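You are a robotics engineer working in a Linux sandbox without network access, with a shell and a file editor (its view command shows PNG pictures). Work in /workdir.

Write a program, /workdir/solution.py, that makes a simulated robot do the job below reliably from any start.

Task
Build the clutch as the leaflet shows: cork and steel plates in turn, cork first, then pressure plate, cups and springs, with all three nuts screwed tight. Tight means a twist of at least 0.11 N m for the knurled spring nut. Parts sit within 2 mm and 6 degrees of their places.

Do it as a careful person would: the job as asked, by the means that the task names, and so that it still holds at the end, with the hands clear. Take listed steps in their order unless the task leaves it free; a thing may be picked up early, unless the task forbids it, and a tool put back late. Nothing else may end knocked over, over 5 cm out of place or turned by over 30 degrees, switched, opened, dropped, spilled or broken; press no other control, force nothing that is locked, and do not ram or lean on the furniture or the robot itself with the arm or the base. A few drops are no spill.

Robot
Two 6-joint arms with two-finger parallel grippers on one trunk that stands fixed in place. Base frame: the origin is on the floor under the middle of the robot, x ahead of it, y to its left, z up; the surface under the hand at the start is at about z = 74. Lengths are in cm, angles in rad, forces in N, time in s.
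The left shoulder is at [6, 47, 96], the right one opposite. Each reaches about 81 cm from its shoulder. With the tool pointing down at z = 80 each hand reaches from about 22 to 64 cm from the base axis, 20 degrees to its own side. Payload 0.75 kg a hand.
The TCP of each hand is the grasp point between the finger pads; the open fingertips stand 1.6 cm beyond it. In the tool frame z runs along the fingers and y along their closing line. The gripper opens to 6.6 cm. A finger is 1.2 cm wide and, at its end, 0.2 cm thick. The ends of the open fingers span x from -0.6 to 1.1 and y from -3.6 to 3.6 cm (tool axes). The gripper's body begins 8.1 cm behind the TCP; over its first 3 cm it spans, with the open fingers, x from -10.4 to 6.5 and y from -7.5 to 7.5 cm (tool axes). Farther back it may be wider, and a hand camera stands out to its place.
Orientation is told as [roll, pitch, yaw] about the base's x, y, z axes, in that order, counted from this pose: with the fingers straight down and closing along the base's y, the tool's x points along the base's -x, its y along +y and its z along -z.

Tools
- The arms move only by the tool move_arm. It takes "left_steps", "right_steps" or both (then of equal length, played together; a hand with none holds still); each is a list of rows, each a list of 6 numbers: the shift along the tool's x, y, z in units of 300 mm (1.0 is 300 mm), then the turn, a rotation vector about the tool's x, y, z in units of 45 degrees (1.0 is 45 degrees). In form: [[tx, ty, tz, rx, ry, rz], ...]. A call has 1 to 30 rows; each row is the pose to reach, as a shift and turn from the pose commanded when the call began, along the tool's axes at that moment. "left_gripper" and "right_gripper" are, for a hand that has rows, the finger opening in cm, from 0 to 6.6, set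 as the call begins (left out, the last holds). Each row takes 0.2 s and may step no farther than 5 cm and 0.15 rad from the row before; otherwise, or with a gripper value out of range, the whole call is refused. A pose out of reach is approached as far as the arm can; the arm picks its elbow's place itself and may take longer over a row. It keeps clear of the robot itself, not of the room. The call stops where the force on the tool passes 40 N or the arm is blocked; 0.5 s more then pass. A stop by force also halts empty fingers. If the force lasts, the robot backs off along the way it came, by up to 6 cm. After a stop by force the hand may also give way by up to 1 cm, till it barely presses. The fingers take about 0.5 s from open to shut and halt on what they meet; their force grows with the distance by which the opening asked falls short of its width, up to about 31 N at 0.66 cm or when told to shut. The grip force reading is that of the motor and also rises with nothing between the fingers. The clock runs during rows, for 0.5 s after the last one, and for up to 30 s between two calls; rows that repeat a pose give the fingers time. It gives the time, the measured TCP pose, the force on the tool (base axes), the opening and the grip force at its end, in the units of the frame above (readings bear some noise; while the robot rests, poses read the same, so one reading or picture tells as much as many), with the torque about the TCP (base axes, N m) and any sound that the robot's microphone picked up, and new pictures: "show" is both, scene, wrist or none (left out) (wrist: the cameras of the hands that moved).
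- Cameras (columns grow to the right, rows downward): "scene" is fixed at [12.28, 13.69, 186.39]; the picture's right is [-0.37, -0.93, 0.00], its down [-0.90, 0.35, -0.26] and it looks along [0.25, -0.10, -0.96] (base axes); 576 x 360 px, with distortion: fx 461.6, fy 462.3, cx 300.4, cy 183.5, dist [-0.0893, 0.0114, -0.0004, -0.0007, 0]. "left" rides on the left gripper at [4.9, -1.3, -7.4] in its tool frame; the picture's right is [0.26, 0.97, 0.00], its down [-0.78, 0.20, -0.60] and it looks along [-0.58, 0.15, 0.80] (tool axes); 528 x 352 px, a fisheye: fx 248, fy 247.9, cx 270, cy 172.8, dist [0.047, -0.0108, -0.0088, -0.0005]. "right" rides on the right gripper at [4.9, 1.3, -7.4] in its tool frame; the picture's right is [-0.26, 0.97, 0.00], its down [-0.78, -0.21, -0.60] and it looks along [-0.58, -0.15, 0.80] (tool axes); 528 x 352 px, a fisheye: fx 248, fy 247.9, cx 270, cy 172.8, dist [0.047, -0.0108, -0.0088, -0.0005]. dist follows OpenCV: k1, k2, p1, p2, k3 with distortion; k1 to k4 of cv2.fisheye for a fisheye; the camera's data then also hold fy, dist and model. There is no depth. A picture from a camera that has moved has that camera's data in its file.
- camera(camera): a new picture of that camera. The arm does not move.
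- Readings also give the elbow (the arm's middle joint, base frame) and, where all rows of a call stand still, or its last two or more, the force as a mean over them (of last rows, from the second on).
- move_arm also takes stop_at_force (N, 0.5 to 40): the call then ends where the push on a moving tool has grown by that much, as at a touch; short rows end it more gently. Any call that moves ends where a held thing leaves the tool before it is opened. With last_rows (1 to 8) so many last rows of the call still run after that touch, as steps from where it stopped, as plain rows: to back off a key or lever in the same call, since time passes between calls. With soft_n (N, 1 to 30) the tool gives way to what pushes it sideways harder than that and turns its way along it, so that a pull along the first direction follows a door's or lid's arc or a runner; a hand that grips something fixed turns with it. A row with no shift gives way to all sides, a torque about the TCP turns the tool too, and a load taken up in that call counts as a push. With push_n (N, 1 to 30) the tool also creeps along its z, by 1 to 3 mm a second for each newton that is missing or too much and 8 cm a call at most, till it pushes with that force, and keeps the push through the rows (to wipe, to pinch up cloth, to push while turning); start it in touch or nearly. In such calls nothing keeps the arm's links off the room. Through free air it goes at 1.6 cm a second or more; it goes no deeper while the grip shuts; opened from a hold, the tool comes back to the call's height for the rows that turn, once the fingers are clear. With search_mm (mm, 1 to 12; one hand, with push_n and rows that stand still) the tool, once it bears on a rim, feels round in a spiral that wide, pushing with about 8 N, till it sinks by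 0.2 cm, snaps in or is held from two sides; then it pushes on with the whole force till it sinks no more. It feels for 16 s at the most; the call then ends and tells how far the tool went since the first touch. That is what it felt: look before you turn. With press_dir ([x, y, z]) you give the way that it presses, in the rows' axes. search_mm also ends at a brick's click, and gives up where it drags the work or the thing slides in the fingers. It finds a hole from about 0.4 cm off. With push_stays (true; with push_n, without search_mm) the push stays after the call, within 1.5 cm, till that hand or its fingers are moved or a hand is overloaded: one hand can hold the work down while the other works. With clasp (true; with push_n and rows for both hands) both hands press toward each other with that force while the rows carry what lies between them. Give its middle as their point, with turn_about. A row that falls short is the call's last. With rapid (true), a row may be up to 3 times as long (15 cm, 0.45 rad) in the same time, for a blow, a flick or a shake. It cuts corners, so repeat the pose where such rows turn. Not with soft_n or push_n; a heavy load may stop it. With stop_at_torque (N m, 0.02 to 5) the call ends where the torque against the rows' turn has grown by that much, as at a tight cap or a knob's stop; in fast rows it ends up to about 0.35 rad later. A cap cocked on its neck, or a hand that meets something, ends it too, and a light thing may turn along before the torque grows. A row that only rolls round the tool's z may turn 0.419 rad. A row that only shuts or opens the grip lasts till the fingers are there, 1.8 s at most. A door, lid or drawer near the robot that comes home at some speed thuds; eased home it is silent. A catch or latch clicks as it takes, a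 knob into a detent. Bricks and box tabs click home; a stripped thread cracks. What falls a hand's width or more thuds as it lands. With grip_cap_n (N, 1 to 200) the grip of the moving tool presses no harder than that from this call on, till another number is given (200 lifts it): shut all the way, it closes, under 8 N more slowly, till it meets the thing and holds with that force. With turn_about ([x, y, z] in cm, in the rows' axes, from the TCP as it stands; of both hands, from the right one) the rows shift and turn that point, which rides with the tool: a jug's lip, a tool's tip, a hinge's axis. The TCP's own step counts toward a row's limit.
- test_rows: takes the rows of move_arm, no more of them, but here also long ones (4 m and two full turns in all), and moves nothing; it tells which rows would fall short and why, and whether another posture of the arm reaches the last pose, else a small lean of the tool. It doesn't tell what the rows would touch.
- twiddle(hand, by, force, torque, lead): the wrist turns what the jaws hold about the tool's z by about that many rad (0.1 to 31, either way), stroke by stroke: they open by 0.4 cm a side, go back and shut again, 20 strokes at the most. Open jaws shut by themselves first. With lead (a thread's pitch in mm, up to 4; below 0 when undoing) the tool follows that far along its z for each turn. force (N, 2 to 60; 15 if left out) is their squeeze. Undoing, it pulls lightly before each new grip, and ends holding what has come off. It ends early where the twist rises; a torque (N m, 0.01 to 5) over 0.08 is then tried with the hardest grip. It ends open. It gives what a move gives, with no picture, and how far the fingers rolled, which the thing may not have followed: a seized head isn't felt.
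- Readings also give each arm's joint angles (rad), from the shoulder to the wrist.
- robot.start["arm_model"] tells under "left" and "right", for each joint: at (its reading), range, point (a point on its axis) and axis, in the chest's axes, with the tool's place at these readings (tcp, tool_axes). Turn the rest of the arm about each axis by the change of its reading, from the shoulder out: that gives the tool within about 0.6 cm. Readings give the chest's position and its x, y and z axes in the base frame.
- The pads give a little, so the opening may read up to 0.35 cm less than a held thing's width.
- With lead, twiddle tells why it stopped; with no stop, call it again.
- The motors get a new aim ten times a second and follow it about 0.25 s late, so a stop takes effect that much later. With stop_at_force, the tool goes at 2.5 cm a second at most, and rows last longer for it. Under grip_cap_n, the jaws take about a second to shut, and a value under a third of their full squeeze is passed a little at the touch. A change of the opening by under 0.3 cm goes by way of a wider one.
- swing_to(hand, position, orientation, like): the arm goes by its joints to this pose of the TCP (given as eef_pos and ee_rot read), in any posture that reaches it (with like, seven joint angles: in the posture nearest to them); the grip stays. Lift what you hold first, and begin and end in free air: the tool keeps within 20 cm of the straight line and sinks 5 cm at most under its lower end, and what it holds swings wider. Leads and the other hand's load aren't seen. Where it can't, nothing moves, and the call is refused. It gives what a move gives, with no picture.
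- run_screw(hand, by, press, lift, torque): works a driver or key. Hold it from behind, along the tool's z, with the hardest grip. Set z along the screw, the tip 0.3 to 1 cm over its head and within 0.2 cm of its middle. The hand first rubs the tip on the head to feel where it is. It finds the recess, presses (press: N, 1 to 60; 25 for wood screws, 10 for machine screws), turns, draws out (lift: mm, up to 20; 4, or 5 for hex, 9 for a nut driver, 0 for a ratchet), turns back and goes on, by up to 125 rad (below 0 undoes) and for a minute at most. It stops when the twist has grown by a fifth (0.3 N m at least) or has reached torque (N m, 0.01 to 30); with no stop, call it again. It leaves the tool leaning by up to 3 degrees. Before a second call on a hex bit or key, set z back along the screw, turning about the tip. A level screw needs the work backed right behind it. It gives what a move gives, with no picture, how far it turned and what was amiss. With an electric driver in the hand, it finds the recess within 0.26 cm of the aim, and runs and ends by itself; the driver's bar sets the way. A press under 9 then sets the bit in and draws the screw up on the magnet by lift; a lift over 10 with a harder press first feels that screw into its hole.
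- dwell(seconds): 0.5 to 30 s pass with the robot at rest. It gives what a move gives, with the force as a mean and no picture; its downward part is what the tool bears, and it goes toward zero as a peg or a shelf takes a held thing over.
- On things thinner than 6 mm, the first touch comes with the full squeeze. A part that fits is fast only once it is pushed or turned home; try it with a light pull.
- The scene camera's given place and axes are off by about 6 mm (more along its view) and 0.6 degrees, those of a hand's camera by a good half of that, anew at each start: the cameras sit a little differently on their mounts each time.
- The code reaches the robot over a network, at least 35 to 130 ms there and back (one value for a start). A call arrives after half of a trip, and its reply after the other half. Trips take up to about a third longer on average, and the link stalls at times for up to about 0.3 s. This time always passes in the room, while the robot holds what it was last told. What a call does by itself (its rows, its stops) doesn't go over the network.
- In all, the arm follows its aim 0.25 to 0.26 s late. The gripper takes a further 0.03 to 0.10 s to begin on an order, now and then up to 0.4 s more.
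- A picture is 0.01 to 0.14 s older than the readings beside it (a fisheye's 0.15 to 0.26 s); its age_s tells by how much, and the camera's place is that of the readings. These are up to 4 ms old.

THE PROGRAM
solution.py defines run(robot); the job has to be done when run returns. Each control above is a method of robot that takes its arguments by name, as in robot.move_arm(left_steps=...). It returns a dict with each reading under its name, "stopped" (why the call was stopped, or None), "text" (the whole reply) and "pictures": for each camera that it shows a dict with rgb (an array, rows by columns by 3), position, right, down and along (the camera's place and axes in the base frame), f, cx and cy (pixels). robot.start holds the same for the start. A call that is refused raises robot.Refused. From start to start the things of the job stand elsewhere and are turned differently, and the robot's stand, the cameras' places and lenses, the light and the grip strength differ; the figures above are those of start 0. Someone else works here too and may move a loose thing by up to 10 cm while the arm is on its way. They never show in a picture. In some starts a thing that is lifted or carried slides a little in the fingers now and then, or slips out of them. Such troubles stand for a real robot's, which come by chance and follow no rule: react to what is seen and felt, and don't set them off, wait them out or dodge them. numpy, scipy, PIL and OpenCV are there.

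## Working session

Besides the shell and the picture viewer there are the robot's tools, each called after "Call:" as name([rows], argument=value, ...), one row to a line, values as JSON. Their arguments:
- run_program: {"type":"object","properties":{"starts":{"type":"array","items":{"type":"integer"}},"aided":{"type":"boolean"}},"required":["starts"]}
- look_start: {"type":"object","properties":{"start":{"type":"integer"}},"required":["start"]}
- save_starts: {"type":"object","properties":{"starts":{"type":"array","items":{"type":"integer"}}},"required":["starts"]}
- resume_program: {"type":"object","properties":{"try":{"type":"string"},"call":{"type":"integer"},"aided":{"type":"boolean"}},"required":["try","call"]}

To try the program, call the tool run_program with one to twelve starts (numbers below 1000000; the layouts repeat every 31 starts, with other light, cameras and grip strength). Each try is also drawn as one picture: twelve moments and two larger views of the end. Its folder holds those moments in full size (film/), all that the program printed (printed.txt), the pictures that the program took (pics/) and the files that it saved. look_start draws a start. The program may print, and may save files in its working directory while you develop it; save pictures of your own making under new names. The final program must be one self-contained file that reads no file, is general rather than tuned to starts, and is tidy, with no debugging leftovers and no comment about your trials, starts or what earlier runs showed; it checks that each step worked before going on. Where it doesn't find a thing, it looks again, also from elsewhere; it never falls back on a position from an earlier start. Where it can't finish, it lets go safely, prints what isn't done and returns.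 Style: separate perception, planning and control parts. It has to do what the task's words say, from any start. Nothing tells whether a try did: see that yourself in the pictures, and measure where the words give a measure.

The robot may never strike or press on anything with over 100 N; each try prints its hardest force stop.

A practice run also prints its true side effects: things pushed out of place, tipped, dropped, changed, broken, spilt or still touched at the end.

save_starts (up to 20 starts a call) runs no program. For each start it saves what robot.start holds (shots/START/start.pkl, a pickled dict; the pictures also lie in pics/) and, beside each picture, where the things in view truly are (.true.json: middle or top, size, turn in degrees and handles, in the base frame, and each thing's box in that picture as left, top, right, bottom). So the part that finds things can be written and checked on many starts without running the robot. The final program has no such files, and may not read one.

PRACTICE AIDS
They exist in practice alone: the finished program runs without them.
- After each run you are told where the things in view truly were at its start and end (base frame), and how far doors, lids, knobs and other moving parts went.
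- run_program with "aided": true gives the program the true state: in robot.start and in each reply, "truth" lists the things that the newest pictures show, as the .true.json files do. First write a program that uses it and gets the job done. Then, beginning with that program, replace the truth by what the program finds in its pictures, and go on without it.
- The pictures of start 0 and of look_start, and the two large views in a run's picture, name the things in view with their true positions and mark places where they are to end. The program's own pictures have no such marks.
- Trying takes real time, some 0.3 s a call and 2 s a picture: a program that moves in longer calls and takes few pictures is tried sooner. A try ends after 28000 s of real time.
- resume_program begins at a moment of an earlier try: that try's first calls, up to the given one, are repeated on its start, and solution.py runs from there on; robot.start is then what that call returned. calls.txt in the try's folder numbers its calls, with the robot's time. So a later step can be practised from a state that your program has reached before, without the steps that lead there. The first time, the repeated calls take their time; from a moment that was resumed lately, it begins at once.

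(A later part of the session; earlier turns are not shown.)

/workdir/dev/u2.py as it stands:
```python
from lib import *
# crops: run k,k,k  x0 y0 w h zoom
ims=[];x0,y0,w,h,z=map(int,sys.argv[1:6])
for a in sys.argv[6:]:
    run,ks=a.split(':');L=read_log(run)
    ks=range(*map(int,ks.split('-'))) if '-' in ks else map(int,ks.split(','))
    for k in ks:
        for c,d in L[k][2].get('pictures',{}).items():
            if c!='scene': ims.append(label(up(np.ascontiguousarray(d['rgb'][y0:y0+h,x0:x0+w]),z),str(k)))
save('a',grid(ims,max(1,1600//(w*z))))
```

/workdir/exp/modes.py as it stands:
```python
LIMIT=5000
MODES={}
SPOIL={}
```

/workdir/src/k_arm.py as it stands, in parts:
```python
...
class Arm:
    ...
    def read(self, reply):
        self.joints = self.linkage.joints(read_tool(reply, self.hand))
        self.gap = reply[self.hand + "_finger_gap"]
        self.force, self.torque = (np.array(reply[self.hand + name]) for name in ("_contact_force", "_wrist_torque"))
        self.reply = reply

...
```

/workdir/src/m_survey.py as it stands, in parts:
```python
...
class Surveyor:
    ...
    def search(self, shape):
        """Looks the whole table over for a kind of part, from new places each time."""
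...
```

```bash
cd /workdir; sed -n 1,330p src/b_shapes.py
```

```text
# --------------------------------------------------------------------------
# Perception: the shapes of things, as the edges that an eye sees of them
#
# edges(eye) gives points, tangents and whether each is in sight, all in the
# thing's own frame.
# --------------------------------------------------------------------------

def arc(radius, height, count, start=0.0, end=2 * np.pi, centre=(0, 0)):
    angle = start + (np.arange(count) + 0.5) / count * (end - start)
    cos, sin, zero = np.cos(angle), np.sin(angle), np.zeros(count)
    return (np.c_[centre[0] + radius * cos, centre[1] + radius * sin, zero + height],
            np.c_[-sin, cos, zero])


def line(start, end, count):
    start, end = np.array(start, float), np.array(end, float)
    share = (np.arange(count)[:, None] + 0.5) / count
    return start + share * (end - start), np.tile(unit(end - start), (count, 1))


def joined(pieces):
    return tuple(np.concatenate(column) for column in zip(*pieces))


def repeated(pieces, count):
    """Edges copied evenly round the z axis."""
    points, tangents = joined(pieces)
    turns = [rot_z(2 * np.pi * k / count).T for k in range(count)]
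    return joined([(points @ r, tangents @ r) for r in turns])


def rectangle(low, high, height, count):
    corners = [(low[0], low[1]), (high[0], low[1]), (high[0], high[1]), (low[0], high[1])]
    return joined([line((*corners[k - 1], height), (*corners[k], height), count) for k in range(4)])


def flanks(eye, radius, low, high, count, centre=(0, 0)):
    """The two outline edges of an upright cylinder."""
    offset = eye[:2] - np.asarray(centre)
    spread = np.arccos(min(radius / (np.hypot(*offset) + 1e-9), 1.0))
    bearing = np.arctan2(offset[1], offset[0])
    feet = [centre + radius * heading(bearing + side * spread)[:2] for side in (-1, 1)]
    return joined([line((*foot, low), (*foot, high), count) for foot in feet])


def sight_at(points, eye, height):
    """Where the lines of sight from points to the eye pass a height."""
    share = (height - points[:, 2]) / (eye[2] - points[:, 2])
    return points + share[:, None] * (eye - points)


def everything(edges):
    return (*edges, np.ones(len(edges[0]), bool))


def screened(screens, place, points, eye):
    """Whether any of some things hides each point of a shape that stands at a place."""
    hidden = np.zeros(len(points), bool)
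    for screen in screens:
        local = inverse(screen.pose) @ place
        hidden |= screen.shape.hides(apply(local, points), apply(local, eye))
    return hidden


class Thing:
    """Something in the room: its shape and where it was last seen."""

    def __init__(self, shape, place):
        self.shape, self.pose = shape, place


class Screened:
    """A shape near a place, less the edges that other things hide from one camera."""

    def __init__(self, shape, place, screens, camera):
        eye = apply(inverse(place), camera[:3, 3])
        self.shape, self.open = shape, ~screened(screens, place, shape.edges(eye)[0], eye)

    def edges(self, eye):
        points, tangents, seen = self.shape.edges(eye)
        return points, tangents, seen & self.open


class Fingertips:
    """The outlines of the two fingertips, in the tool's frame."""

    far, near, end, thick = -0.15, 0.8, 1.6, 0.27
    far_slope, near_slope, toe_in, back_slope = 0.36, 0.207, 0.1, 0.415

    def __init__(self, gap):
        self.gap = gap

    def corners(self, side, rise):
        """Far and near corners of the pad, then of the back, at a height over the tip."""
        pad = self.gap / 2 + self.toe_in * rise
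        back = self.gap / 2 + min(self.thick + self.back_slope * rise, 2.5)
        return np.array([(x, side * y, self.end - rise) for y in (pad, back) for x in (
            self.far - self.far_slope * rise, self.near + self.near_slope * rise)])

    def ends(self):
        return np.r_[self.corners(-1, 0), self.corners(1, 0)]

    def edges(self, eye):
        pieces = []
        for side in (-1, 1):
            tip, upper = self.corners(side, 0), self.corners(side, 2.5)
            pieces += [line(tip[0], tip[1], 10), line(tip[0], upper[0], 14), line(tip[3], upper[3], 14)]
        return everything(joined(pieces))

    def hulls(self):
        """Convex pieces that enclose the fingers."""
        for side in (-1, 1):
            yield np.r_[self.corners(side, 0), self.corners(side, 5.4)]
            yield np.r_[self.corners(side, 4), self.corners(side, 8.5)]
            yield np.array([(x, side * (self.gap / 2 + y), z) for y in (0.4, 2.45) for x, z in (
                (1.8, -3.8), (2.65, -4.6), (2.95, -5.2), (2.9, -5.9), (2.2, -7.5), (0, -7.5))])


class Tray:
    """A white board with four pairs of rails; its frame lies on the table amid the rails."""

    name, size = "tray", 24.0
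    half_depth, inner, outer, top, peg_top = 13.55, 19.65, 13.45, 1.4, 2.3
    rail_top, rail_half_length, rail_half_width, rail_spacing = 2.3, 5.5, 0.3, 2.2
    slot_x, slot_y = 6.8, 6.9

    def __init__(self, side):
        self.side = side

    def bounds(self):
        ends = sorted((self.side * self.outer, -self.side * self.inner))
        return np.array([-self.half_depth, ends[0]]), np.array([self.half_depth, ends[1]])

    def slots(self):
        return np.array([(x * self.slot_x, y * self.slot_y) for x in (-1, 1) for y in (-1, 1)])

    def rails(self):
        return np.array([slot + (0, side * self.rail_spacing) for slot in self.slots() for side in (-1, 1)])

    def pegs(self):
        return np.array([(x, -16.8 * self.side) for x in np.linspace(-10.4, 10.4, 4 + self.side)])

    def spots(self):
        """The corners and the pegs, which look like small parts from afar."""
        low, high = self.bounds()
        return np.r_[list(itertools.product(*zip(low + 0.6, high - 0.6))), self.pegs()]

    def rests(self):
        """Where a plate can lie clear of the board: on two rails, or on a rail and a corner peg."""
        return np.r_[self.slots(), [(x, -12.55 * self.side) for x in (-9.75, 9.75)]]

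    def sidings(self):
        """Where a plate can lie on the table just beyond the board's outer edge."""
        return [(x, self.side * (self.outer + 6.6)) for x in (-7, -1, 5)]

    def distance(self, points):
        low, high = self.bounds()
        rail = np.array([self.rail_half_length, self.rail_half_width, self.rail_top])
        rails = box_distance(points[:, None] - np.c_[self.rails(), np.zeros(8)], -rail, rail)
        pegs = cylinder_distance(points[:, None] - np.c_[self.pegs(), np.zeros(4 + self.side)], 0.25, 0, self.peg_top)
        return np.c_[box_distance(points, (*low, 0), (*high, self.top)), rails, pegs].min(axis=1)

    def face(self):
        """Points all over the board."""
        low, high = self.bounds()
        return np.array(list(itertools.product(*np.linspace(low + 1, high - 1, 14).T, [self.top])))

    def outline(self):
        rails = [line((x - 3, y, 0), (x + 3, y, 0), 8) for x, y in self.rails()]
        return joined([rectangle(*self.bounds(), 0, 50)] + rails)

    def edges(self, eye):
        pieces = [rectangle(*self.bounds(), self.top, 50)]
        for x, y in self.rails():
            for side in (-1, 1):
                edge = y + side * self.rail_half_width
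                pieces.append(line((x - 2.4, edge, self.rail_top), (x + 2.4, edge, self.rail_top), 5))
        return everything(joined(pieces))


class Leaflet:
    """A board that leans back on a stand; its frame lies amid its lower edge, with x to the back."""

    name, size = "leaflet", 38.0
    half_width, length, lean, foot = 21.0, 29.7, 30 * DEG, 0.7

    def board(self):
        return pose(rot_y(self.lean), (0, 0, self.foot))

    def corners(self):
        return apply(self.board(), [(0, side * self.half_width, rise) for side, rise in (
            (-1, 0), (1, 0), (1, self.length), (-1, self.length))])

    def hulls(self):
        """The leaflet but for its lowest strip, before which a part may stand."""
        return [self.corners() + (2.5, 0, 3)]

    def edges(self, eye):
        corners = self.corners()
        return everything(joined([line(corners[k - 1], corners[k], 40) for k in range(4)]))

    def distance(self, points):
        return box_distance(apply(inverse(self.board()), points),
                            (0, -self.half_width, -10), (25, self.half_width, self.length))


class Part:
    """What the loose parts share: they are round and reach from `bottom` to `top` along their z."""

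    let_go = 0.5

    def hides(self, points, eye):
        """Whether the part lies between each point and the eye."""
        hidden = np.zeros(len(points), bool)
        for height in np.linspace(self.bottom, self.top, 2 + int((self.top - self.bottom) / 0.5)):
            between = (height - points[:, 2]) * np.sign(eye[2] - height) > 0.08
            hidden |= between & (self.distance(sight_at(points, eye, height)) < 0.08)
        return hidden

    def hulls(self):
        return [self.extent()]

    def extent(self):
        """Points round the part's widest."""
        return np.concatenate([arc(self.size - 0.3, height, 12)[0] for height in (self.bottom, self.top)])


class Plate(Part):
    """What the plates share; a plate's frame lies on its top.

    `side` tells on whose tray a kind is laid out, and `redness` is the range of that tone on its top.
    """

    size, top, reversible, drop, close_look = 5.7, 0.0, False, 0.1, 20
    most_hang, touch_radius = 0.35, 4.3

    @property
    def bottom(self):
        return -self.thick

    def outline(self):
        return joined([arc(self.inner, 0, 60), arc(self.outer, 0, 80)])

    def face(self):
        """Points on the top of the ring that all plates have."""
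        return np.concatenate([arc(radius, 0, 72)[0] for radius in (4.1, 4.4, 4.7)])

    def distance(self, points):
        return np.maximum(cylinder_distance(points, self.outer, -self.thick, 0),
                          self.inner - np.hypot(points[:, 0], points[:, 1]))


class CorkPlate(Plate):
    """A ring with six outer tabs and eighteen cork pads."""

    name, side, symmetry, redness = "cork plate", "left", 6, (0.2, 0.85)
    inner, outer, thick = 3.75, 5.08, 0.3
    tab_end, tab_half_width = 5.56, 0.585
    pad_inner, pad_outer, pad_half_angle = 3.76, 5.04, 8 * DEG

    def edges(self, eye):
        half, inside, outside = self.pad_half_angle, self.pad_inner, self.pad_outer
        pad = [arc(outside, 0, 4, -half, half), arc(inside, 0, 3, -half, half)]
        pad += [line((inside + 0.1) * heading(a), (outside - 0.1) * heading(a), 3) for a in (-half, half)]
        width, level = self.tab_half_width, -0.08
        tab = [arc(self.tab_end, level, 5, -0.08, 0.08)]
        tab += [line((outside + 0.1, y, level), (self.tab_end - 0.1, y, level), 2) for y in (-width, width)]
        return everything(joined([repeated(pad, 18), repeated(tab, 6)]))


class SteelPlate(Plate):
    """A ring with six inner teeth."""

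    name, side, symmetry, redness, let_go = "steel plate", "right", 6, (-0.4, 0.2), 0.7
    inner, outer, thick = 3.61, 4.955, 0.2
    tooth_end, tooth_half_width = 3.31, 0.4

    def edges(self, eye):
        width = self.tooth_half_width
        sector = [arc(self.inner, 0, 14, 0.16, np.pi / 3 - 0.16), arc(self.tooth_end, 0, 5, -0.09, 0.09),
                  arc(self.outer, 0, 22, 0, np.pi / 3)]
        sector += [line((self.tooth_end + 0.05, y, 0), (self.inner - 0.08, y, 0), 3) for y in (-width, width)]
        return everything(repeated(sector, 6))


class PressurePlate(Plate):
    """A red disc with three holes and a knob."""

    name, side, symmetry, redness, most_hang = "pressure plate", "right", 3, (0.85, 3.0), 0.5
    inner, outer, thick = 1.0, 5.1, 0.38
    hole, hole_circle, knob, top = 0.84, 2.11, 0.6, 1.2

    def holes(self):
        return np.array([self.hole_circle * heading(k * 2 * np.pi / 3) for k in range(3)])

    def outline(self):
        return arc(self.outer, 0, 90)

    def distance(self, points):
        off_holes = np.linalg.norm(points[:, None, :2] - self.holes()[:, :2], axis=2).min(axis=1)
        return np.minimum(np.maximum(cylinder_distance(points, self.outer, -self.thick, 0), self.hole - off_holes),
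                          cylinder_distance(points, self.knob, 0, self.top))

    def edges(self, eye):
        holes = repeated([arc(self.hole, 0, 24, centre=(self.hole_circle, 0))], 3)
        points, tangents = joined([arc(self.outer, 0, 90), holes])
        rim = np.arange(len(points)) < 90
        outward = np.c_[tangents[:, 1], -tangents[:, 0]] * np.where(rim, 1, -1)[:, None]
        side_shows = np.sum(outward * (eye - points)[:, :2], axis=1) > 0
        points[side_shows, 2] = -self.thick
        seen = np.ones(len(points), bool)
        for height in (0.4, 0.8, self.top):
            seen &= np.hypot(*sight_at(points, eye, height)[:, :2].T) > self.knob + 0.1
        return points, tangents, seen


class Basket:
    """The slotted basket with hub and studs on its blue base; its frame lies on the table."""

    name, symmetry, size = "clutch basket", 1, 12.0
    base_x, base_y, base_top = 7.6, 6.8, 1.5
    gear, floor = 6.4, 4.2
    wall_inner, wall_outer, wall_top, wall_shoulder = 5.21, 5.6, 6.73, 6.6
    slot_half_width, slot_mouth = 0.66, 0.95
    hub_inner, hub_outer, hub_top, hub_ribs = 3.03, 3.3, 5.95, 3.62
    stud, stud_circle, stud_top, first_stud = 0.25, 2.11, 8.6, np.pi / 2

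    def __init__(self):
        self.mounted = []
```

```bash
cd /workdir; sed -n 12,50p runs/029_start215/notes.txt | cut -c1-200; cd dev; python3 u2.py 0 0 528 352 1 029_start215:31,35,36,37,32,33; sed -n 330,500p ../src/b_shapes.py
```

```text
[26] suspect cork plate 0.64 [41.68 41.75 76.52] yaw 24.2 lean 0.2
[26] suspect cork plate 0.64 [55.38 27.94 76.58] yaw -9.0 lean 0.8
[26] suspect cork plate 0.60 [55.3  41.76 76.71] yaw -15.0 lean 0.2
[26] suspect spring cup 0.22 [65.42 41.42 75.4 ] yaw 0.0 lean 0.0
[28] identify spring cup [65.1  41.16 75.09] yaw 0.0 lean 0.2 0.58 68 ('TRUE', [65.1, 40.9, 75.0], 151.0, 0)
[28]    there spring cup 0.58 0.49 0.97
[28] suspect spring cup 0.20 [30.92 -8.33 75.4 ] yaw 0.0 lean 0.0
[29] identify spring cup [31.23 -8.45 75.03] yaw 0.0 lean 0.0 0.68 64 ('TRUE', [31.1, -8.7, 75.0], -103.0, 0)
[29]    there spring cup 0.68 0.58 0.92
[29] suspect spring cup 0.16 [ 66.92 -11.58  75.4 ] yaw 0.0 lean 0.0
[31] identify spring cup [ 67.38 -11.61  74.93] yaw 99.5 lean 82.2 0.50 66 ('TRUE', [31.1, -8.7, 75.0], -103.0, 0)
[31]    there spring cup 0.50 0.15 0.94
[31] suspect spring cup 0.16 [ 30.67 -50.58  75.4 ] yaw 0.0 lean 0.0
[32] identify spring cup [ 29.93 -51.04  74.95] yaw 24.8 lean 82.2 0.18 64 ('TRUE', [31.1, -8.7, 75.0], -103.0, 0)
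[32]    there spring cup 0.18 0.14 0.41
[32] suspect spring cup 0.15 [ 51.17 -37.58  75.4 ] yaw 0.0 lean 0.0
[33] identify spring cup [ 50.82 -37.51  76.33] yaw 0.0 lean 0.1 0.20 66 ('TRUE', [31.1, -8.7, 75.0], -103.0, 0)
[33]    there spring cup 0.20 0.12 0.84
[33] suspect spring cup 0.15 [67.67 25.92 75.4 ] yaw 0.0 lean 0.0
[35] identify spring cup [68.74 23.99 74.87] yaw 88.0 lean 82.3 0.35 86 ('TRUE', [65.1, 40.9, 75.0], 151.0, 0)
[35]    there spring cup 0.35 0.25 0.99
[37] identify spring cup [67.7  25.21 74.92] yaw 2.9 lean 82.2 0.26 90 ('TRUE', [65.1, 40.9, 75.0], 151.0, 0)
[37]    there spring cup 0.26 0.12 0.93
[37] identify spring cup [68.05 25.25 74.92] yaw -0.4 lean 81.9 0.33 66 ('TRUE', [65.1, 40.9, 75.0], 151.0, 0)
[37]    there spring cup 0.33 0.19 0.99
[37] suspect nut 0.24 [33.42 -5.08 75.4 ] yaw 0.0 lean 0.0
[38] identify nut [33.44 -4.76 74.81] yaw 0.0 lean 0.2 0.57 90 ('TRUE', [33.3, -5.0, 74.8], -100.0, 0)
[38]    there nut 0.57 0.47 0.94
[38] suspect nut 0.23 [ 31.42 -28.58  75.4 ] yaw 0.0 lean 0.0
[40] identify nut [ 31.32 -28.75  74.83] yaw 0.0 lean 0.1 0.63 90 ('TRUE', [33.3, -5.0, 74.8], -100.0, 0)
[40]    there nut 0.63 0.52 0.94
[40] suspect nut 0.22 [32.17 10.92 75.4 ] yaw 0.0 lean 0.0
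[41] identify nut [32.22 10.9  74.87] yaw 0.0 lean 0.1 0.56 96 ('TRUE', [33.3, -5.0, 74.8], -100.0, 0)
[41]    there nut 0.56 0.52 0.97
[41] suspect spring 0.49 [33.92 34.67 75.4 ] yaw 0.0 lean 0.0
[43] identify spring [33.79 34.65 75.52] yaw 0.0 lean 0.4 0.50 100 ('TRUE', [33.8, 34.4, 75.5], 169.0, 0)
[43]    there spring 0.50 0.40 0.95
[43] suspect spring 0.38 [38.67 -2.33 75.4 ] yaw 0.0 lean 0.0
[44] identify spring [38.64 -2.26 75.5 ] yaw 0.0 lean 0.1 0.66 100 ('TRUE', [38.5, -2.5, 75.5], -142.0, 0)

    @property
    def level(self):
        """The height of the plates put in so far."""
        return max([self.floor] + [part.pose[2, 3] for part in self.mounted if isinstance(part.shape, Plate)])

    def studs(self):
        return np.array([self.stud_circle * heading(self.first_stud + k * 2 * np.pi / 3)[:2] for k in range(3)])

    def outline(self):
        return joined([arc(self.wall_outer, 0, 60), arc(self.wall_inner, 0, 40)])

    def hulls(self):
        base = itertools.product((-self.base_x, self.base_x), (-self.base_y, self.base_y), (0, self.base_top))
        return [np.array(list(base)), np.concatenate([arc(radius, height, 12)[0] for radius, height in (
            (self.gear + 0.2, 2), (self.wall_outer + 0.2, self.wall_top), (self.stud_circle + 0.5, self.stud_top))])]

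    def off_slot(self, points):
        """How far points lie from the middle of the nearest slot."""
        angle = wrap(np.arctan2(points[..., 1], points[..., 0]), np.pi / 3)
        return np.abs(np.hypot(points[..., 0], points[..., 1]) * np.sin(angle))

    def foot_distance(self, points):
        return np.minimum(box_distance(points, (-self.base_x, -self.base_y, 0), (self.base_x, self.base_y, self.base_top)),
                          cylinder_distance(points, self.gear + 0.2, 0, self.floor))

    def distance(self, points):
        """A rough distance, for a hand that passes by."""
        return np.minimum.reduce([self.foot_distance(points), cylinder_distance(points, self.wall_outer, 0, self.wall_top),
                                  cylinder_distance(points, self.stud_circle + 0.8, 0, self.stud_top + 0.5)])

    def close_distance(self, points, but=None):
        """The distance for fingers that reach in; `but` leaves out one stud with what is on it."""
        radius = np.hypot(points[:, 0], points[:, 1])
        wall = np.maximum.reduce([cylinder_distance(points, self.wall_outer, 0, self.wall_top),
                                  self.wall_inner - radius, self.slot_half_width + 0.1 - self.off_slot(points)])
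        hub = np.maximum(cylinder_distance(points, self.hub_outer, 0, self.hub_top), self.hub_inner - radius)
        others = [centre for k, centre in enumerate(self.studs()) if k != but]
        studs = [cylinder_distance(points - (*centre, 0), self.stud, 0, self.stud_top) for centre in others]
        parts = [part.shape.distance(apply(inverse(part.pose), points)) for part in self.mounted
                 if but is None or np.hypot(*(part.pose[:2, 3] - self.studs()[but])) > 1]
        return np.minimum.reduce([wall, hub, self.foot_distance(points)] + studs + parts)

    def stud_edges(self, eye, lowest):
        pieces = []
        for centre in self.studs():
            pieces += [flanks(eye, self.stud, lowest, self.stud_top - 0.2, 8, centre),
                       arc(self.stud, self.stud_top, 8, centre=centre)]
        return joined(pieces)

    def wall_edges(self):
        mouth, half = self.slot_mouth / self.wall_outer + 0.02, self.slot_half_width
        sector = [arc(self.wall_outer, self.wall_top, 20, mouth, np.pi / 3 - mouth),
                  arc(self.wall_inner, self.wall_shoulder, 8, mouth, np.pi / 3 - mouth)]
        for radius, y in itertools.product((self.wall_inner, self.wall_outer), (-half, half)):
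            x = np.sqrt(radius ** 2 - y ** 2)
            sector.append(line((x, y, self.floor + 0.1), (x, y, self.wall_shoulder - 0.1), 6))
        return repeated(sector, 6)

    def solid(self, points):
        radius, height = np.hypot(points[..., 0], points[..., 1]), points[..., 2]
        top = np.interp(radius, (self.wall_inner, self.wall_outer), (self.wall_shoulder, self.wall_top))
        wall = ((radius > self.wall_inner + 0.02) & (radius < self.wall_outer - 0.02)
                & (height < top - 0.02) & (self.off_slot(points) > self.slot_half_width + 0.02))
        hub = (radius > self.hub_inner + 0.02) & (radius < self.hub_outer - 0.02) & (height < self.hub_top - 0.02)
        pack = (radius < self.wall_inner) & (height < self.level - 0.1)
        return wall | hub | pack | ((radius < self.gear) & (height < self.floor - 0.1))

    def hides(self, points, eye):
        sight = (eye - points) / np.maximum(eye[2] - points[:, 2:], 1.0)
        rises = np.linspace(0.2, 2.45, 22) ** 2
        hidden = self.solid(points[:, None] + rises[None, :, None] * sight[:, None]).any(axis=1)
        return hidden | screened(self.mounted[7:], np.eye(4), points, eye)

    def edges(self, eye):
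        points, tangents = joined([
            rectangle((-self.base_x, -self.base_y), (self.base_x, self.base_y), self.base_top, 24),
            self.wall_edges(), self.stud_edges(eye, 6.0),
            arc(self.hub_inner, self.hub_top, 60), arc(self.hub_outer, self.hub_top, 60)])
        return points, tangents, ~self.hides(points, eye)


class Sleeve(Part):
    """What cups, springs and nuts share: a round body with a bore; its frame lies at its middle.

    profile() gives the barrels (radius, low, high) that make the body and the circles (radius, height)
    that show on its outside; `tint` is the range of its redness and yellowness.
    """

    size, symmetry, close_look = 1.5, 0, 14
    most_hang, touch_radius = 0.7, 0.9

    @property
    def top(self):
        return self.length / 2

    @property
    def bottom(self):
        return -self.length / 2

    def rests(self):
        """The poses in which the part can stand or lie on a level at height zero."""
        ends = [pose(rot_x(flip), self.top * UP) for flip in ((0,) if self.reversible else (0, np.pi))]
        lying = rot_y(np.pi / 2 - (self.rim - self.radius) / (self.length - 0.2))
        return ends + [pose(rot_z(yaw) @ lying, (self.rim + self.radius) / 2 * UP)
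                       for yaw in np.arange(0, 180 if self.reversible else 360, 15) * DEG]

    def edges(self, eye):
        barrels, circles = self.profile()
        bearing = np.arctan2(eye[1], eye[0])
        points, tangents = joined([arc(radius, height, 28, bearing, bearing + 2 * np.pi) for radius, height in circles] + [
            flanks(eye, radius, low + 0.1, high - 0.1, int(6 * (high - low))) for radius, low, high in barrels
            if high - low > 0.4])
        probes = points[:, None] + np.arange(0.35, 1.8, 0.15)[:, None] ** 2 * unit(eye - points)[:, None]
        seen = np.min([cylinder_distance(probes, *barrel) for barrel in barrels], axis=(0, 2)) > -0.015
        upper = eye[2] > 0
        end, bore = (self.top, self.bore) if upper else (self.bottom, self.lower_bore)
        mouth = arc(bore, end, 24)
        hole = arc(self.lower_bore if upper else self.bore, -end + self.floor, 16)
        return joined([(points, tangents, seen), (*mouth, np.full(24, abs(eye[2]) > 0.25 * np.linalg.norm(eye))),
                       (*hole, np.hypot(*sight_at(hole[0], eye, end)[:, :2].T) < bore - 0.1)])

    def distance(self, points):
        return cylinder_distance(points, self.rim, self.bottom, self.top)


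class Cup(Sleeve):
    """A grey cup with a flange at its top and a hole in its floor."""

    name, reversible = "spring cup", False
    radius, rim, length, bore, lower_bore, bevel, flange, floor = 0.8, 1.045, 2.0, 0.735, 0.335, 0.08, 0.15, 0.12
    grip, drop = 0.1, 0.8
    tint = (-0.15, -0.12), (0.06, 0.1)

    def profile(self):
        return ([(self.radius, self.bottom + self.bevel, self.top), (self.rim, self.top - self.flange, self.top)],
                [(self.rim, self.top - 0.01), (self.radius - self.bevel, self.bottom)])


class Spring(Sleeve):
    """A green coil."""

    name, reversible = "spring", True
    radius, rim, length, bore, lower_bore, bevel, floor = 0.62, 0.62, 3.0, 0.475, 0.475, 0.12, 0.0
    grip, drop = 0.45, 1.3
    tint = (-2.0, 0.05), (-0.25, 0.7)

    def profile(self):
        high = self.top - self.bevel
        return [(self.radius, -high, high)], [(self.radius, high), (self.radius, -high)]


class Nut(Sleeve):
    """A brass nut: a knurled barrel over a plain collar."""

    name, reversible = "nut", False
    radius, rim, length, bore, lower_bore, bevel, floor = 0.73, 0.73, 1.6, 0.34, 0.34, 0.085, 0.0
    collar, shoulder = 0.665, -0.255
    grip, drop, most_hang = 0.45, 0.0, np.inf
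    tint = (0.1, 0.52), (0.55, 2.0)

    def profile(self):
        face = self.radius - self.bevel
        return ([(self.radius, self.shoulder, self.top - self.bevel), (self.collar, self.bottom, self.top)],
                [(face, self.top), (self.radius, self.shoulder), (self.collar, self.bottom)])
```

View /workdir/v/a.png

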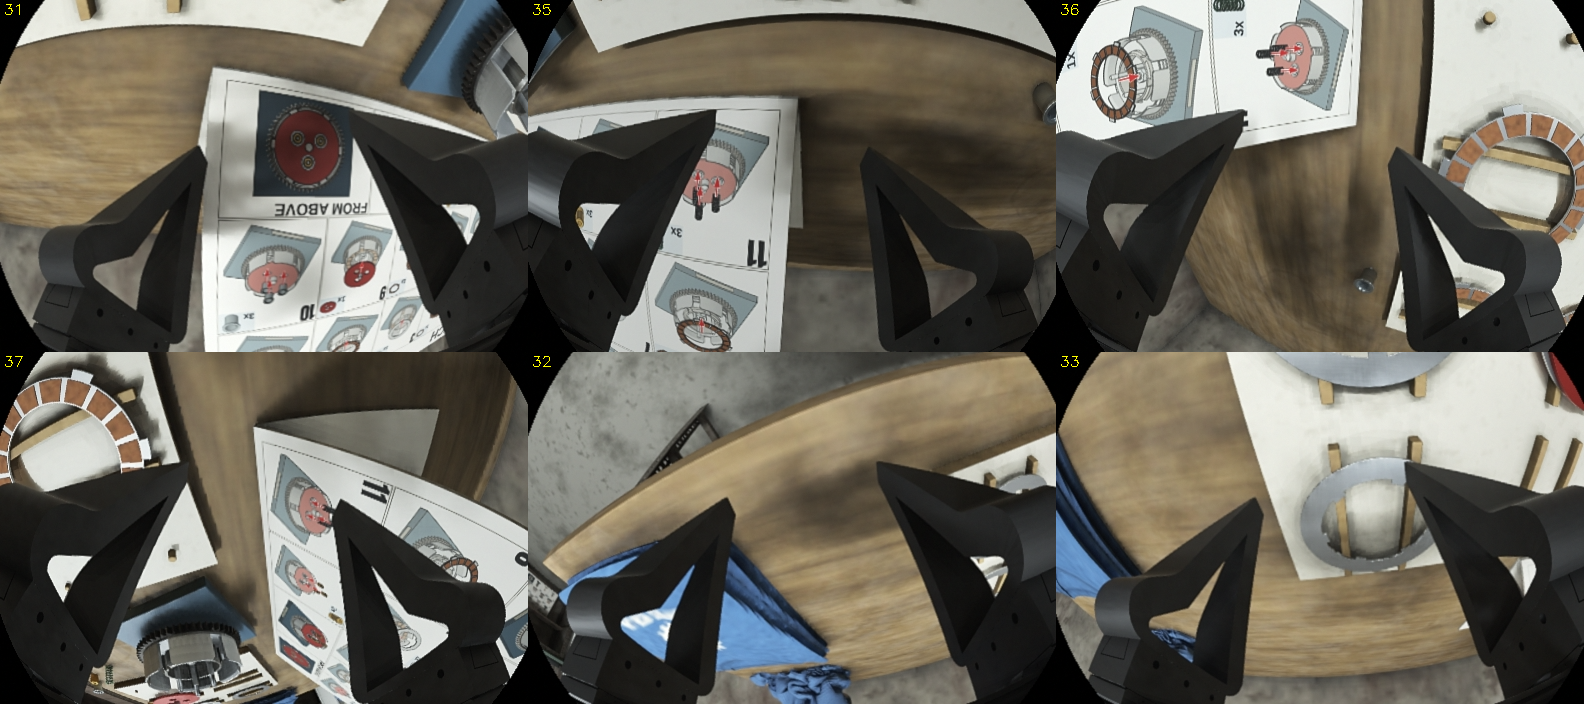

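```bash
cd /workdir; cat dev/harness.py exp/f2.py; cat > dev/sl.py <<'E'
import glob,re,os
tot=0
for d in sorted(glob.glob('/workdir/runs/02[0-9]_*')):
    f=d+'/notes.txt'
    if not os.path.exists(f): continue
    T=open(f).read().split('\n');seat=None;n=0;out=[]
    for i,l in enumerate(T):
        m=re.match(r'\[(\d+)\] (MOVE|ASIDE) (\w+ ?[a-z]*)',l)
        if m: seat=m.group(3);n+=1
        if 'SETBACK' in l and 'slipped' in l:
            nxt=[x for x in T[i:i+60] if re.search(r'\] (MOVE|ASIDE|LAID|IMPASSE)',x)]
            out.append('     %s %s -> %s'%(l.split(']')[0],seat,nxt[0][:110] if nxt else ''))
    print(os.path.basename(d),n,len(out))
    for o in out: print(o)
E
python3 dev/sl.py | awk '{print}' | grep -v " 0$" | cut -c1-150 | tail -90
```

```text
# ---- development harness ----
import pickle, time, os, sys, types, glob
np.set_printoptions(suppress=True, linewidth=200, precision=2)
class Logged:
    def __init__(s, robot, n=0):
        s.r = robot; s.Refused = robot.Refused; s.start = robot.start; s.n = n; s.last = robot.start; s.truth = robot.start.get('truth', [])
        s.f = open('log.pkl', 'wb'); pickle.dump(('start', {}, robot.start), s.f); s.f.flush()
    def __getattr__(s, name):
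        if name.startswith('_'): raise AttributeError(name)
        def call(**kw):
            s.n += 1
            try: r = getattr(s.r, name)(**kw)
            except s.Refused as e:
                pickle.dump((name, kw, str(e)), s.f); s.f.flush(); raise
            pickle.dump((name, kw, r), s.f); s.f.flush(); s.last = r
            if r.get('pictures'): s.truth = r.get('truth', [])
            if r.get('stopped'): note('STOPPED', r['stopped'][:150])
            odd = [l for l in r['text'].split('\n') if not l.startswith(('time', 'left_', 'right_', 'chest', 'pictures', 'stopped', 'stops so far', 'left joints allow', 'right joints allow'))]
            if odd: note('TEXT', ' | '.join(odd)[:400])
            return r
        return call
_notes = open('notes.txt', 'w', buffering=1)
_robot = []
def note(*a): print('[%d]' % (_robot[0].n if _robot else 0), *a, file=_notes)
def logged(robot, n=0):
    _robot[:] = [Logged(robot, n)]; return _robot[0]
def _module():
    m = types.ModuleType(__name__); m.__dict__.update(globals()); sys.modules[__name__] = m
class _P(pickle.Pickler):
    def persistent_id(s, o): return 'robot' if isinstance(o, Logged) else None
class _U(pickle.Unpickler):
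    def persistent_load(s, i): return _robot[0]
    def find_class(s, m, n): return globals()[n] if m == __name__ or m == 'solution' else super().find_class(m, n)
def checkpoint(state, tag=''):
    _module()
    with open('state_%d.pkl' % _robot[0].n, 'wb') as f: _P(f).dump((_robot[0].last['time'], state))
    note('checkpoint', tag)
def restore(robot):
    """the newest checkpoint whose time is that of robot.start"""
    start = os.getcwd().split('_start')[-1]
    for p in sorted(glob.glob('/workdir/runs/*_start%s/state_*.pkl' % start), key=os.path.getmtime)[::-1]:
        if p.startswith(os.getcwd()): continue
        logged(robot, int(p.split('_')[-1][:-4])) if not _robot else None
        with open(p, 'rb') as f: t, state = _U(f).load()
        if abs(t - robot.start['time']) < .3:
            _robot[0].n = int(p.split('_')[-1][:-4]); note('restored', p); return state
    raise RuntimeError('no checkpoint at %s' % robot.start['time'])
def tell(T): return '%s yaw %.1f lean %.1f' % (T[:3, 3].round(2), yaw_of(T) / DEG, lean_of(T) / DEG)
def in_tool(a, b): return np.r_[b[:3, 3] - a[:3, 3], turn_vector(b[:3, :3] @ a[:3, :3].T) / DEG]
def true_near(shape, T):
    c = [t for t in _robot[0].truth if t['name'].endswith(shape.name)]
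    if not c: return ''
    t = min(c, key=lambda t: np.linalg.norm(t['centre'] - T[:3, 3])); return 'TRUE', t['centre'], t['yaw'], t['tilt']
import resource
START=int(os.getcwd().split('_start')[-1]) if '_start' in os.getcwd() else 0
exec(open('/workdir/exp/modes.py').read())
class TimeUp(Exception): pass
def spoil(job,name,shift,yaw):
    insert=Fitter.insert;done=[]
    def bad(s,seat):
        if done or not seat.shape.name.startswith(name): return insert(s,seat)
        done.append(1);seat=s.bring(seat);seat=seat._replace(pose=shifted(seat.pose,shift)@pose(rot_z(yaw*DEG)));note('SPOILED')
        s.worker.arm.edge(s.over_seat(seat,s.OVER_WALL-.2),s.worker.load.foot());s.leave(4.5)
    Fitter.insert=bad
def run(robot):
    t=time.time();robot=logged(robot);mode=MODES.get(START,'')
    send=Arm.send
    def timed(s,*a,**k):
        if time.time()-t>LIMIT: raise TimeUp
        return send(s,*a,**k)
    Arm.send=timed
    job=Job(robot)
    try:
        try:
            if 'rings' in mode: job.open_seats=job.open_seats[:8]
            if 'steels' in mode:
                S=job.open_seats;job.open_seats=[S[0]]+[S[1]._replace(pose=raised(S[1].pose,.2*k)) for k in range(2 if START in SPOIL else 3)]
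            if START in SPOIL: spoil(job,*SPOIL[START])
            job.persist(job.surveyor.take_stock)
            note('STOCK',[(s.name,job.scene.missing(s)) for s in (CorkPlate,SteelPlate,PressurePlate,Cup,Spring,Nut) if job.scene.missing(s)])
            if 'small' in mode:
                job.scene.basket.shape.mounted+=[Thing(s.shape,s.pose) for s in job.open_seats[:7]];del job.open_seats[:7]
                _m=Scene.missing;Scene.missing=lambda s,sh:0 if sh.name in('cork plate','steel plate') else _m(s,sh)
            while job.open_seats:
                note('SEAT',job.open_seats[0].shape.name,'sim %.0f real %.0f'%(robot.last['time'],time.time()-t));job.fill(job.open_seats[0])
        except Impasse as e: print('Cannot go on:',e);note('IMPASSE',e)
        job.finish()
    except TimeUp: print('time up')
    finally: note('END sim %.0f real %.0f cpu %.0f rss %.0f'%(robot.last['time'],time.time()-t,time.process_time(),resource.getrusage(0).ru_maxrss/1e3))
023_start11 9 3
     [67 steel plate -> [71] MOVE steel plate 7.93 right 0 False [ 37.47 -21.75  76.46] yaw 8.9 lean 0.5
     [68 steel plate -> [71] MOVE steel plate 7.93 right 0 False [ 37.47 -21.75  76.46] yaw 8.9 lean 0.5
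     [97 steel plate -> [102] MOVE steel plate 1.62 left 0 True [41.04  1.41 75.75] yaw -16.2 lean 1.4
023_start17 0 2
     [81 None -> 
     [127 None -> [127] IMPASSE a part slipped out of the fingers
023_start7 8 1
     [48 steel plate -> [52] MOVE pressure plate 4.29 right 30 False [ 60.53 -13.78  76.44] yaw -42.9 lean 9.1
023_start9 14 1
     [211 cork plate -> [213] MOVE cork plate 0.83 left 0 True [57.33 63.47 76.51] yaw -14.9 lean 0.4
024_start66 24 2
     [196 steel plate -> [200] MOVE steel plate 0.74 left 0 True [35.54  2.93 76.49] yaw 0.6 lean 2.0
     [241 pressure plate -> [243] MOVE pressure plate 2.47 right 15 False [ 50.65 -29.54  74.33] yaw 0.6 lean 0.5
024_start89 21 2
     [72 steel plate -> [75] MOVE steel plate 3.13 right 30 True [ 41.09 -19.07  76.35] yaw -12.1 lean 0.4
     [83 steel plate -> [85] MOVE steel plate 2.95 right 30 True [ 43.45 -19.58  76.16] yaw -24.4 lean 1.5
024_start92 29 1
     [701 nut  -> [707] MOVE nut 8.51 left -90 False [36.16 21.84 74.78] yaw -38.1 lean 90.1
025_start101 10 1
     [238 steel plate -> [240] MOVE steel plate 2.78 right 30 True [ 53.68 -39.51  76.3 ] yaw -4.0 lean 1.1
025_start103 6 1
     [79 cork plate -> [81] LAID cork plate hang -0.09 [ 0.01 -0.02  4.38] yaw -0.7 lean 0.4 want [0.  0.  4.5] yaw 0.0 lean 0.0 ('TR
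025_start104 14 1
     [139 steel plate -> [141] MOVE steel plate 3.22 right 0 False [ 37.55 -21.73  76.74] yaw 2.1 lean 2.0
025_start106 6 1
     [79 steel plate -> [81] MOVE steel plate 1.79 right 30 True [ 35.71 -15.34  76.31] yaw -24.0 lean 1.2
025_start108 6 1
     [121 steel plate -> [124] MOVE steel plate 1.79 right 22 True [ 46.3  -18.3   76.34] yaw 10.4 lean 9.2
025_start109 7 1
     [74 steel plate -> [77] MOVE steel plate 1.90 left 30 True [ 41.28 -12.23  76.51] yaw 0.2 lean 1.0
025_start110 8 1
     [54 cork plate -> [56] MOVE cork plate 2.25 left 30 True [60.37 35.52 76.66] yaw -8.6 lean 0.2
029_start110 2 1
     [57 cork plate -> [59] LAID cork plate hang -0.01 [-0.04 -0.05  4.44] yaw -0.2 lean 0.7 want [0.  0.  4.5] yaw 0.0 lean 0.0 ('TR
029_start111 13 3
     [66 pressure plate -> [68] ASIDE pressure plate 1.40 right
     [110 cork plate -> [115] LAID cork plate not seen
     [169 cork plate -> [174] LAID cork plate hang 2.42 [ 0.04 -0.08  6.44] yaw -0.4 lean 13.3 want [0. 0. 5.] yaw 0.0 lean 0.0 ('TRUE
029_start215 18 4
     [53 cork plate -> [55] MOVE cork plate 1.27 left 22 True [55.3  41.76 76.71] yaw -15.0 lean 0.2
     [113 steel plate -> [116] MOVE steel plate 3.31 left 30 True [ 45.21 -11.57  75.8 ] yaw 21.6 lean 2.5
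     [153 cork plate -> [155] LAID cork plate hang -0.01 [-0.01 -0.02  4.94] yaw 0.0 lean 0.7 want [0. 0. 5.] yaw 0.0 lean 0.0 ('TRUE'
     [199 cork plate -> [201] MOVE cork plate 1.62 left 15 True [51.85 31.19 76.85] yaw -22.9 lean 4.0
029_start65 20 1
     [951 nut  -> [953] LAID nut hang -0.91 [ 1.89 -1.16  8.46] yaw -0.0 lean 1.2 want [ 1.83 -1.06  9.4 ] yaw 0.0 lean 0.0 ('TR
```

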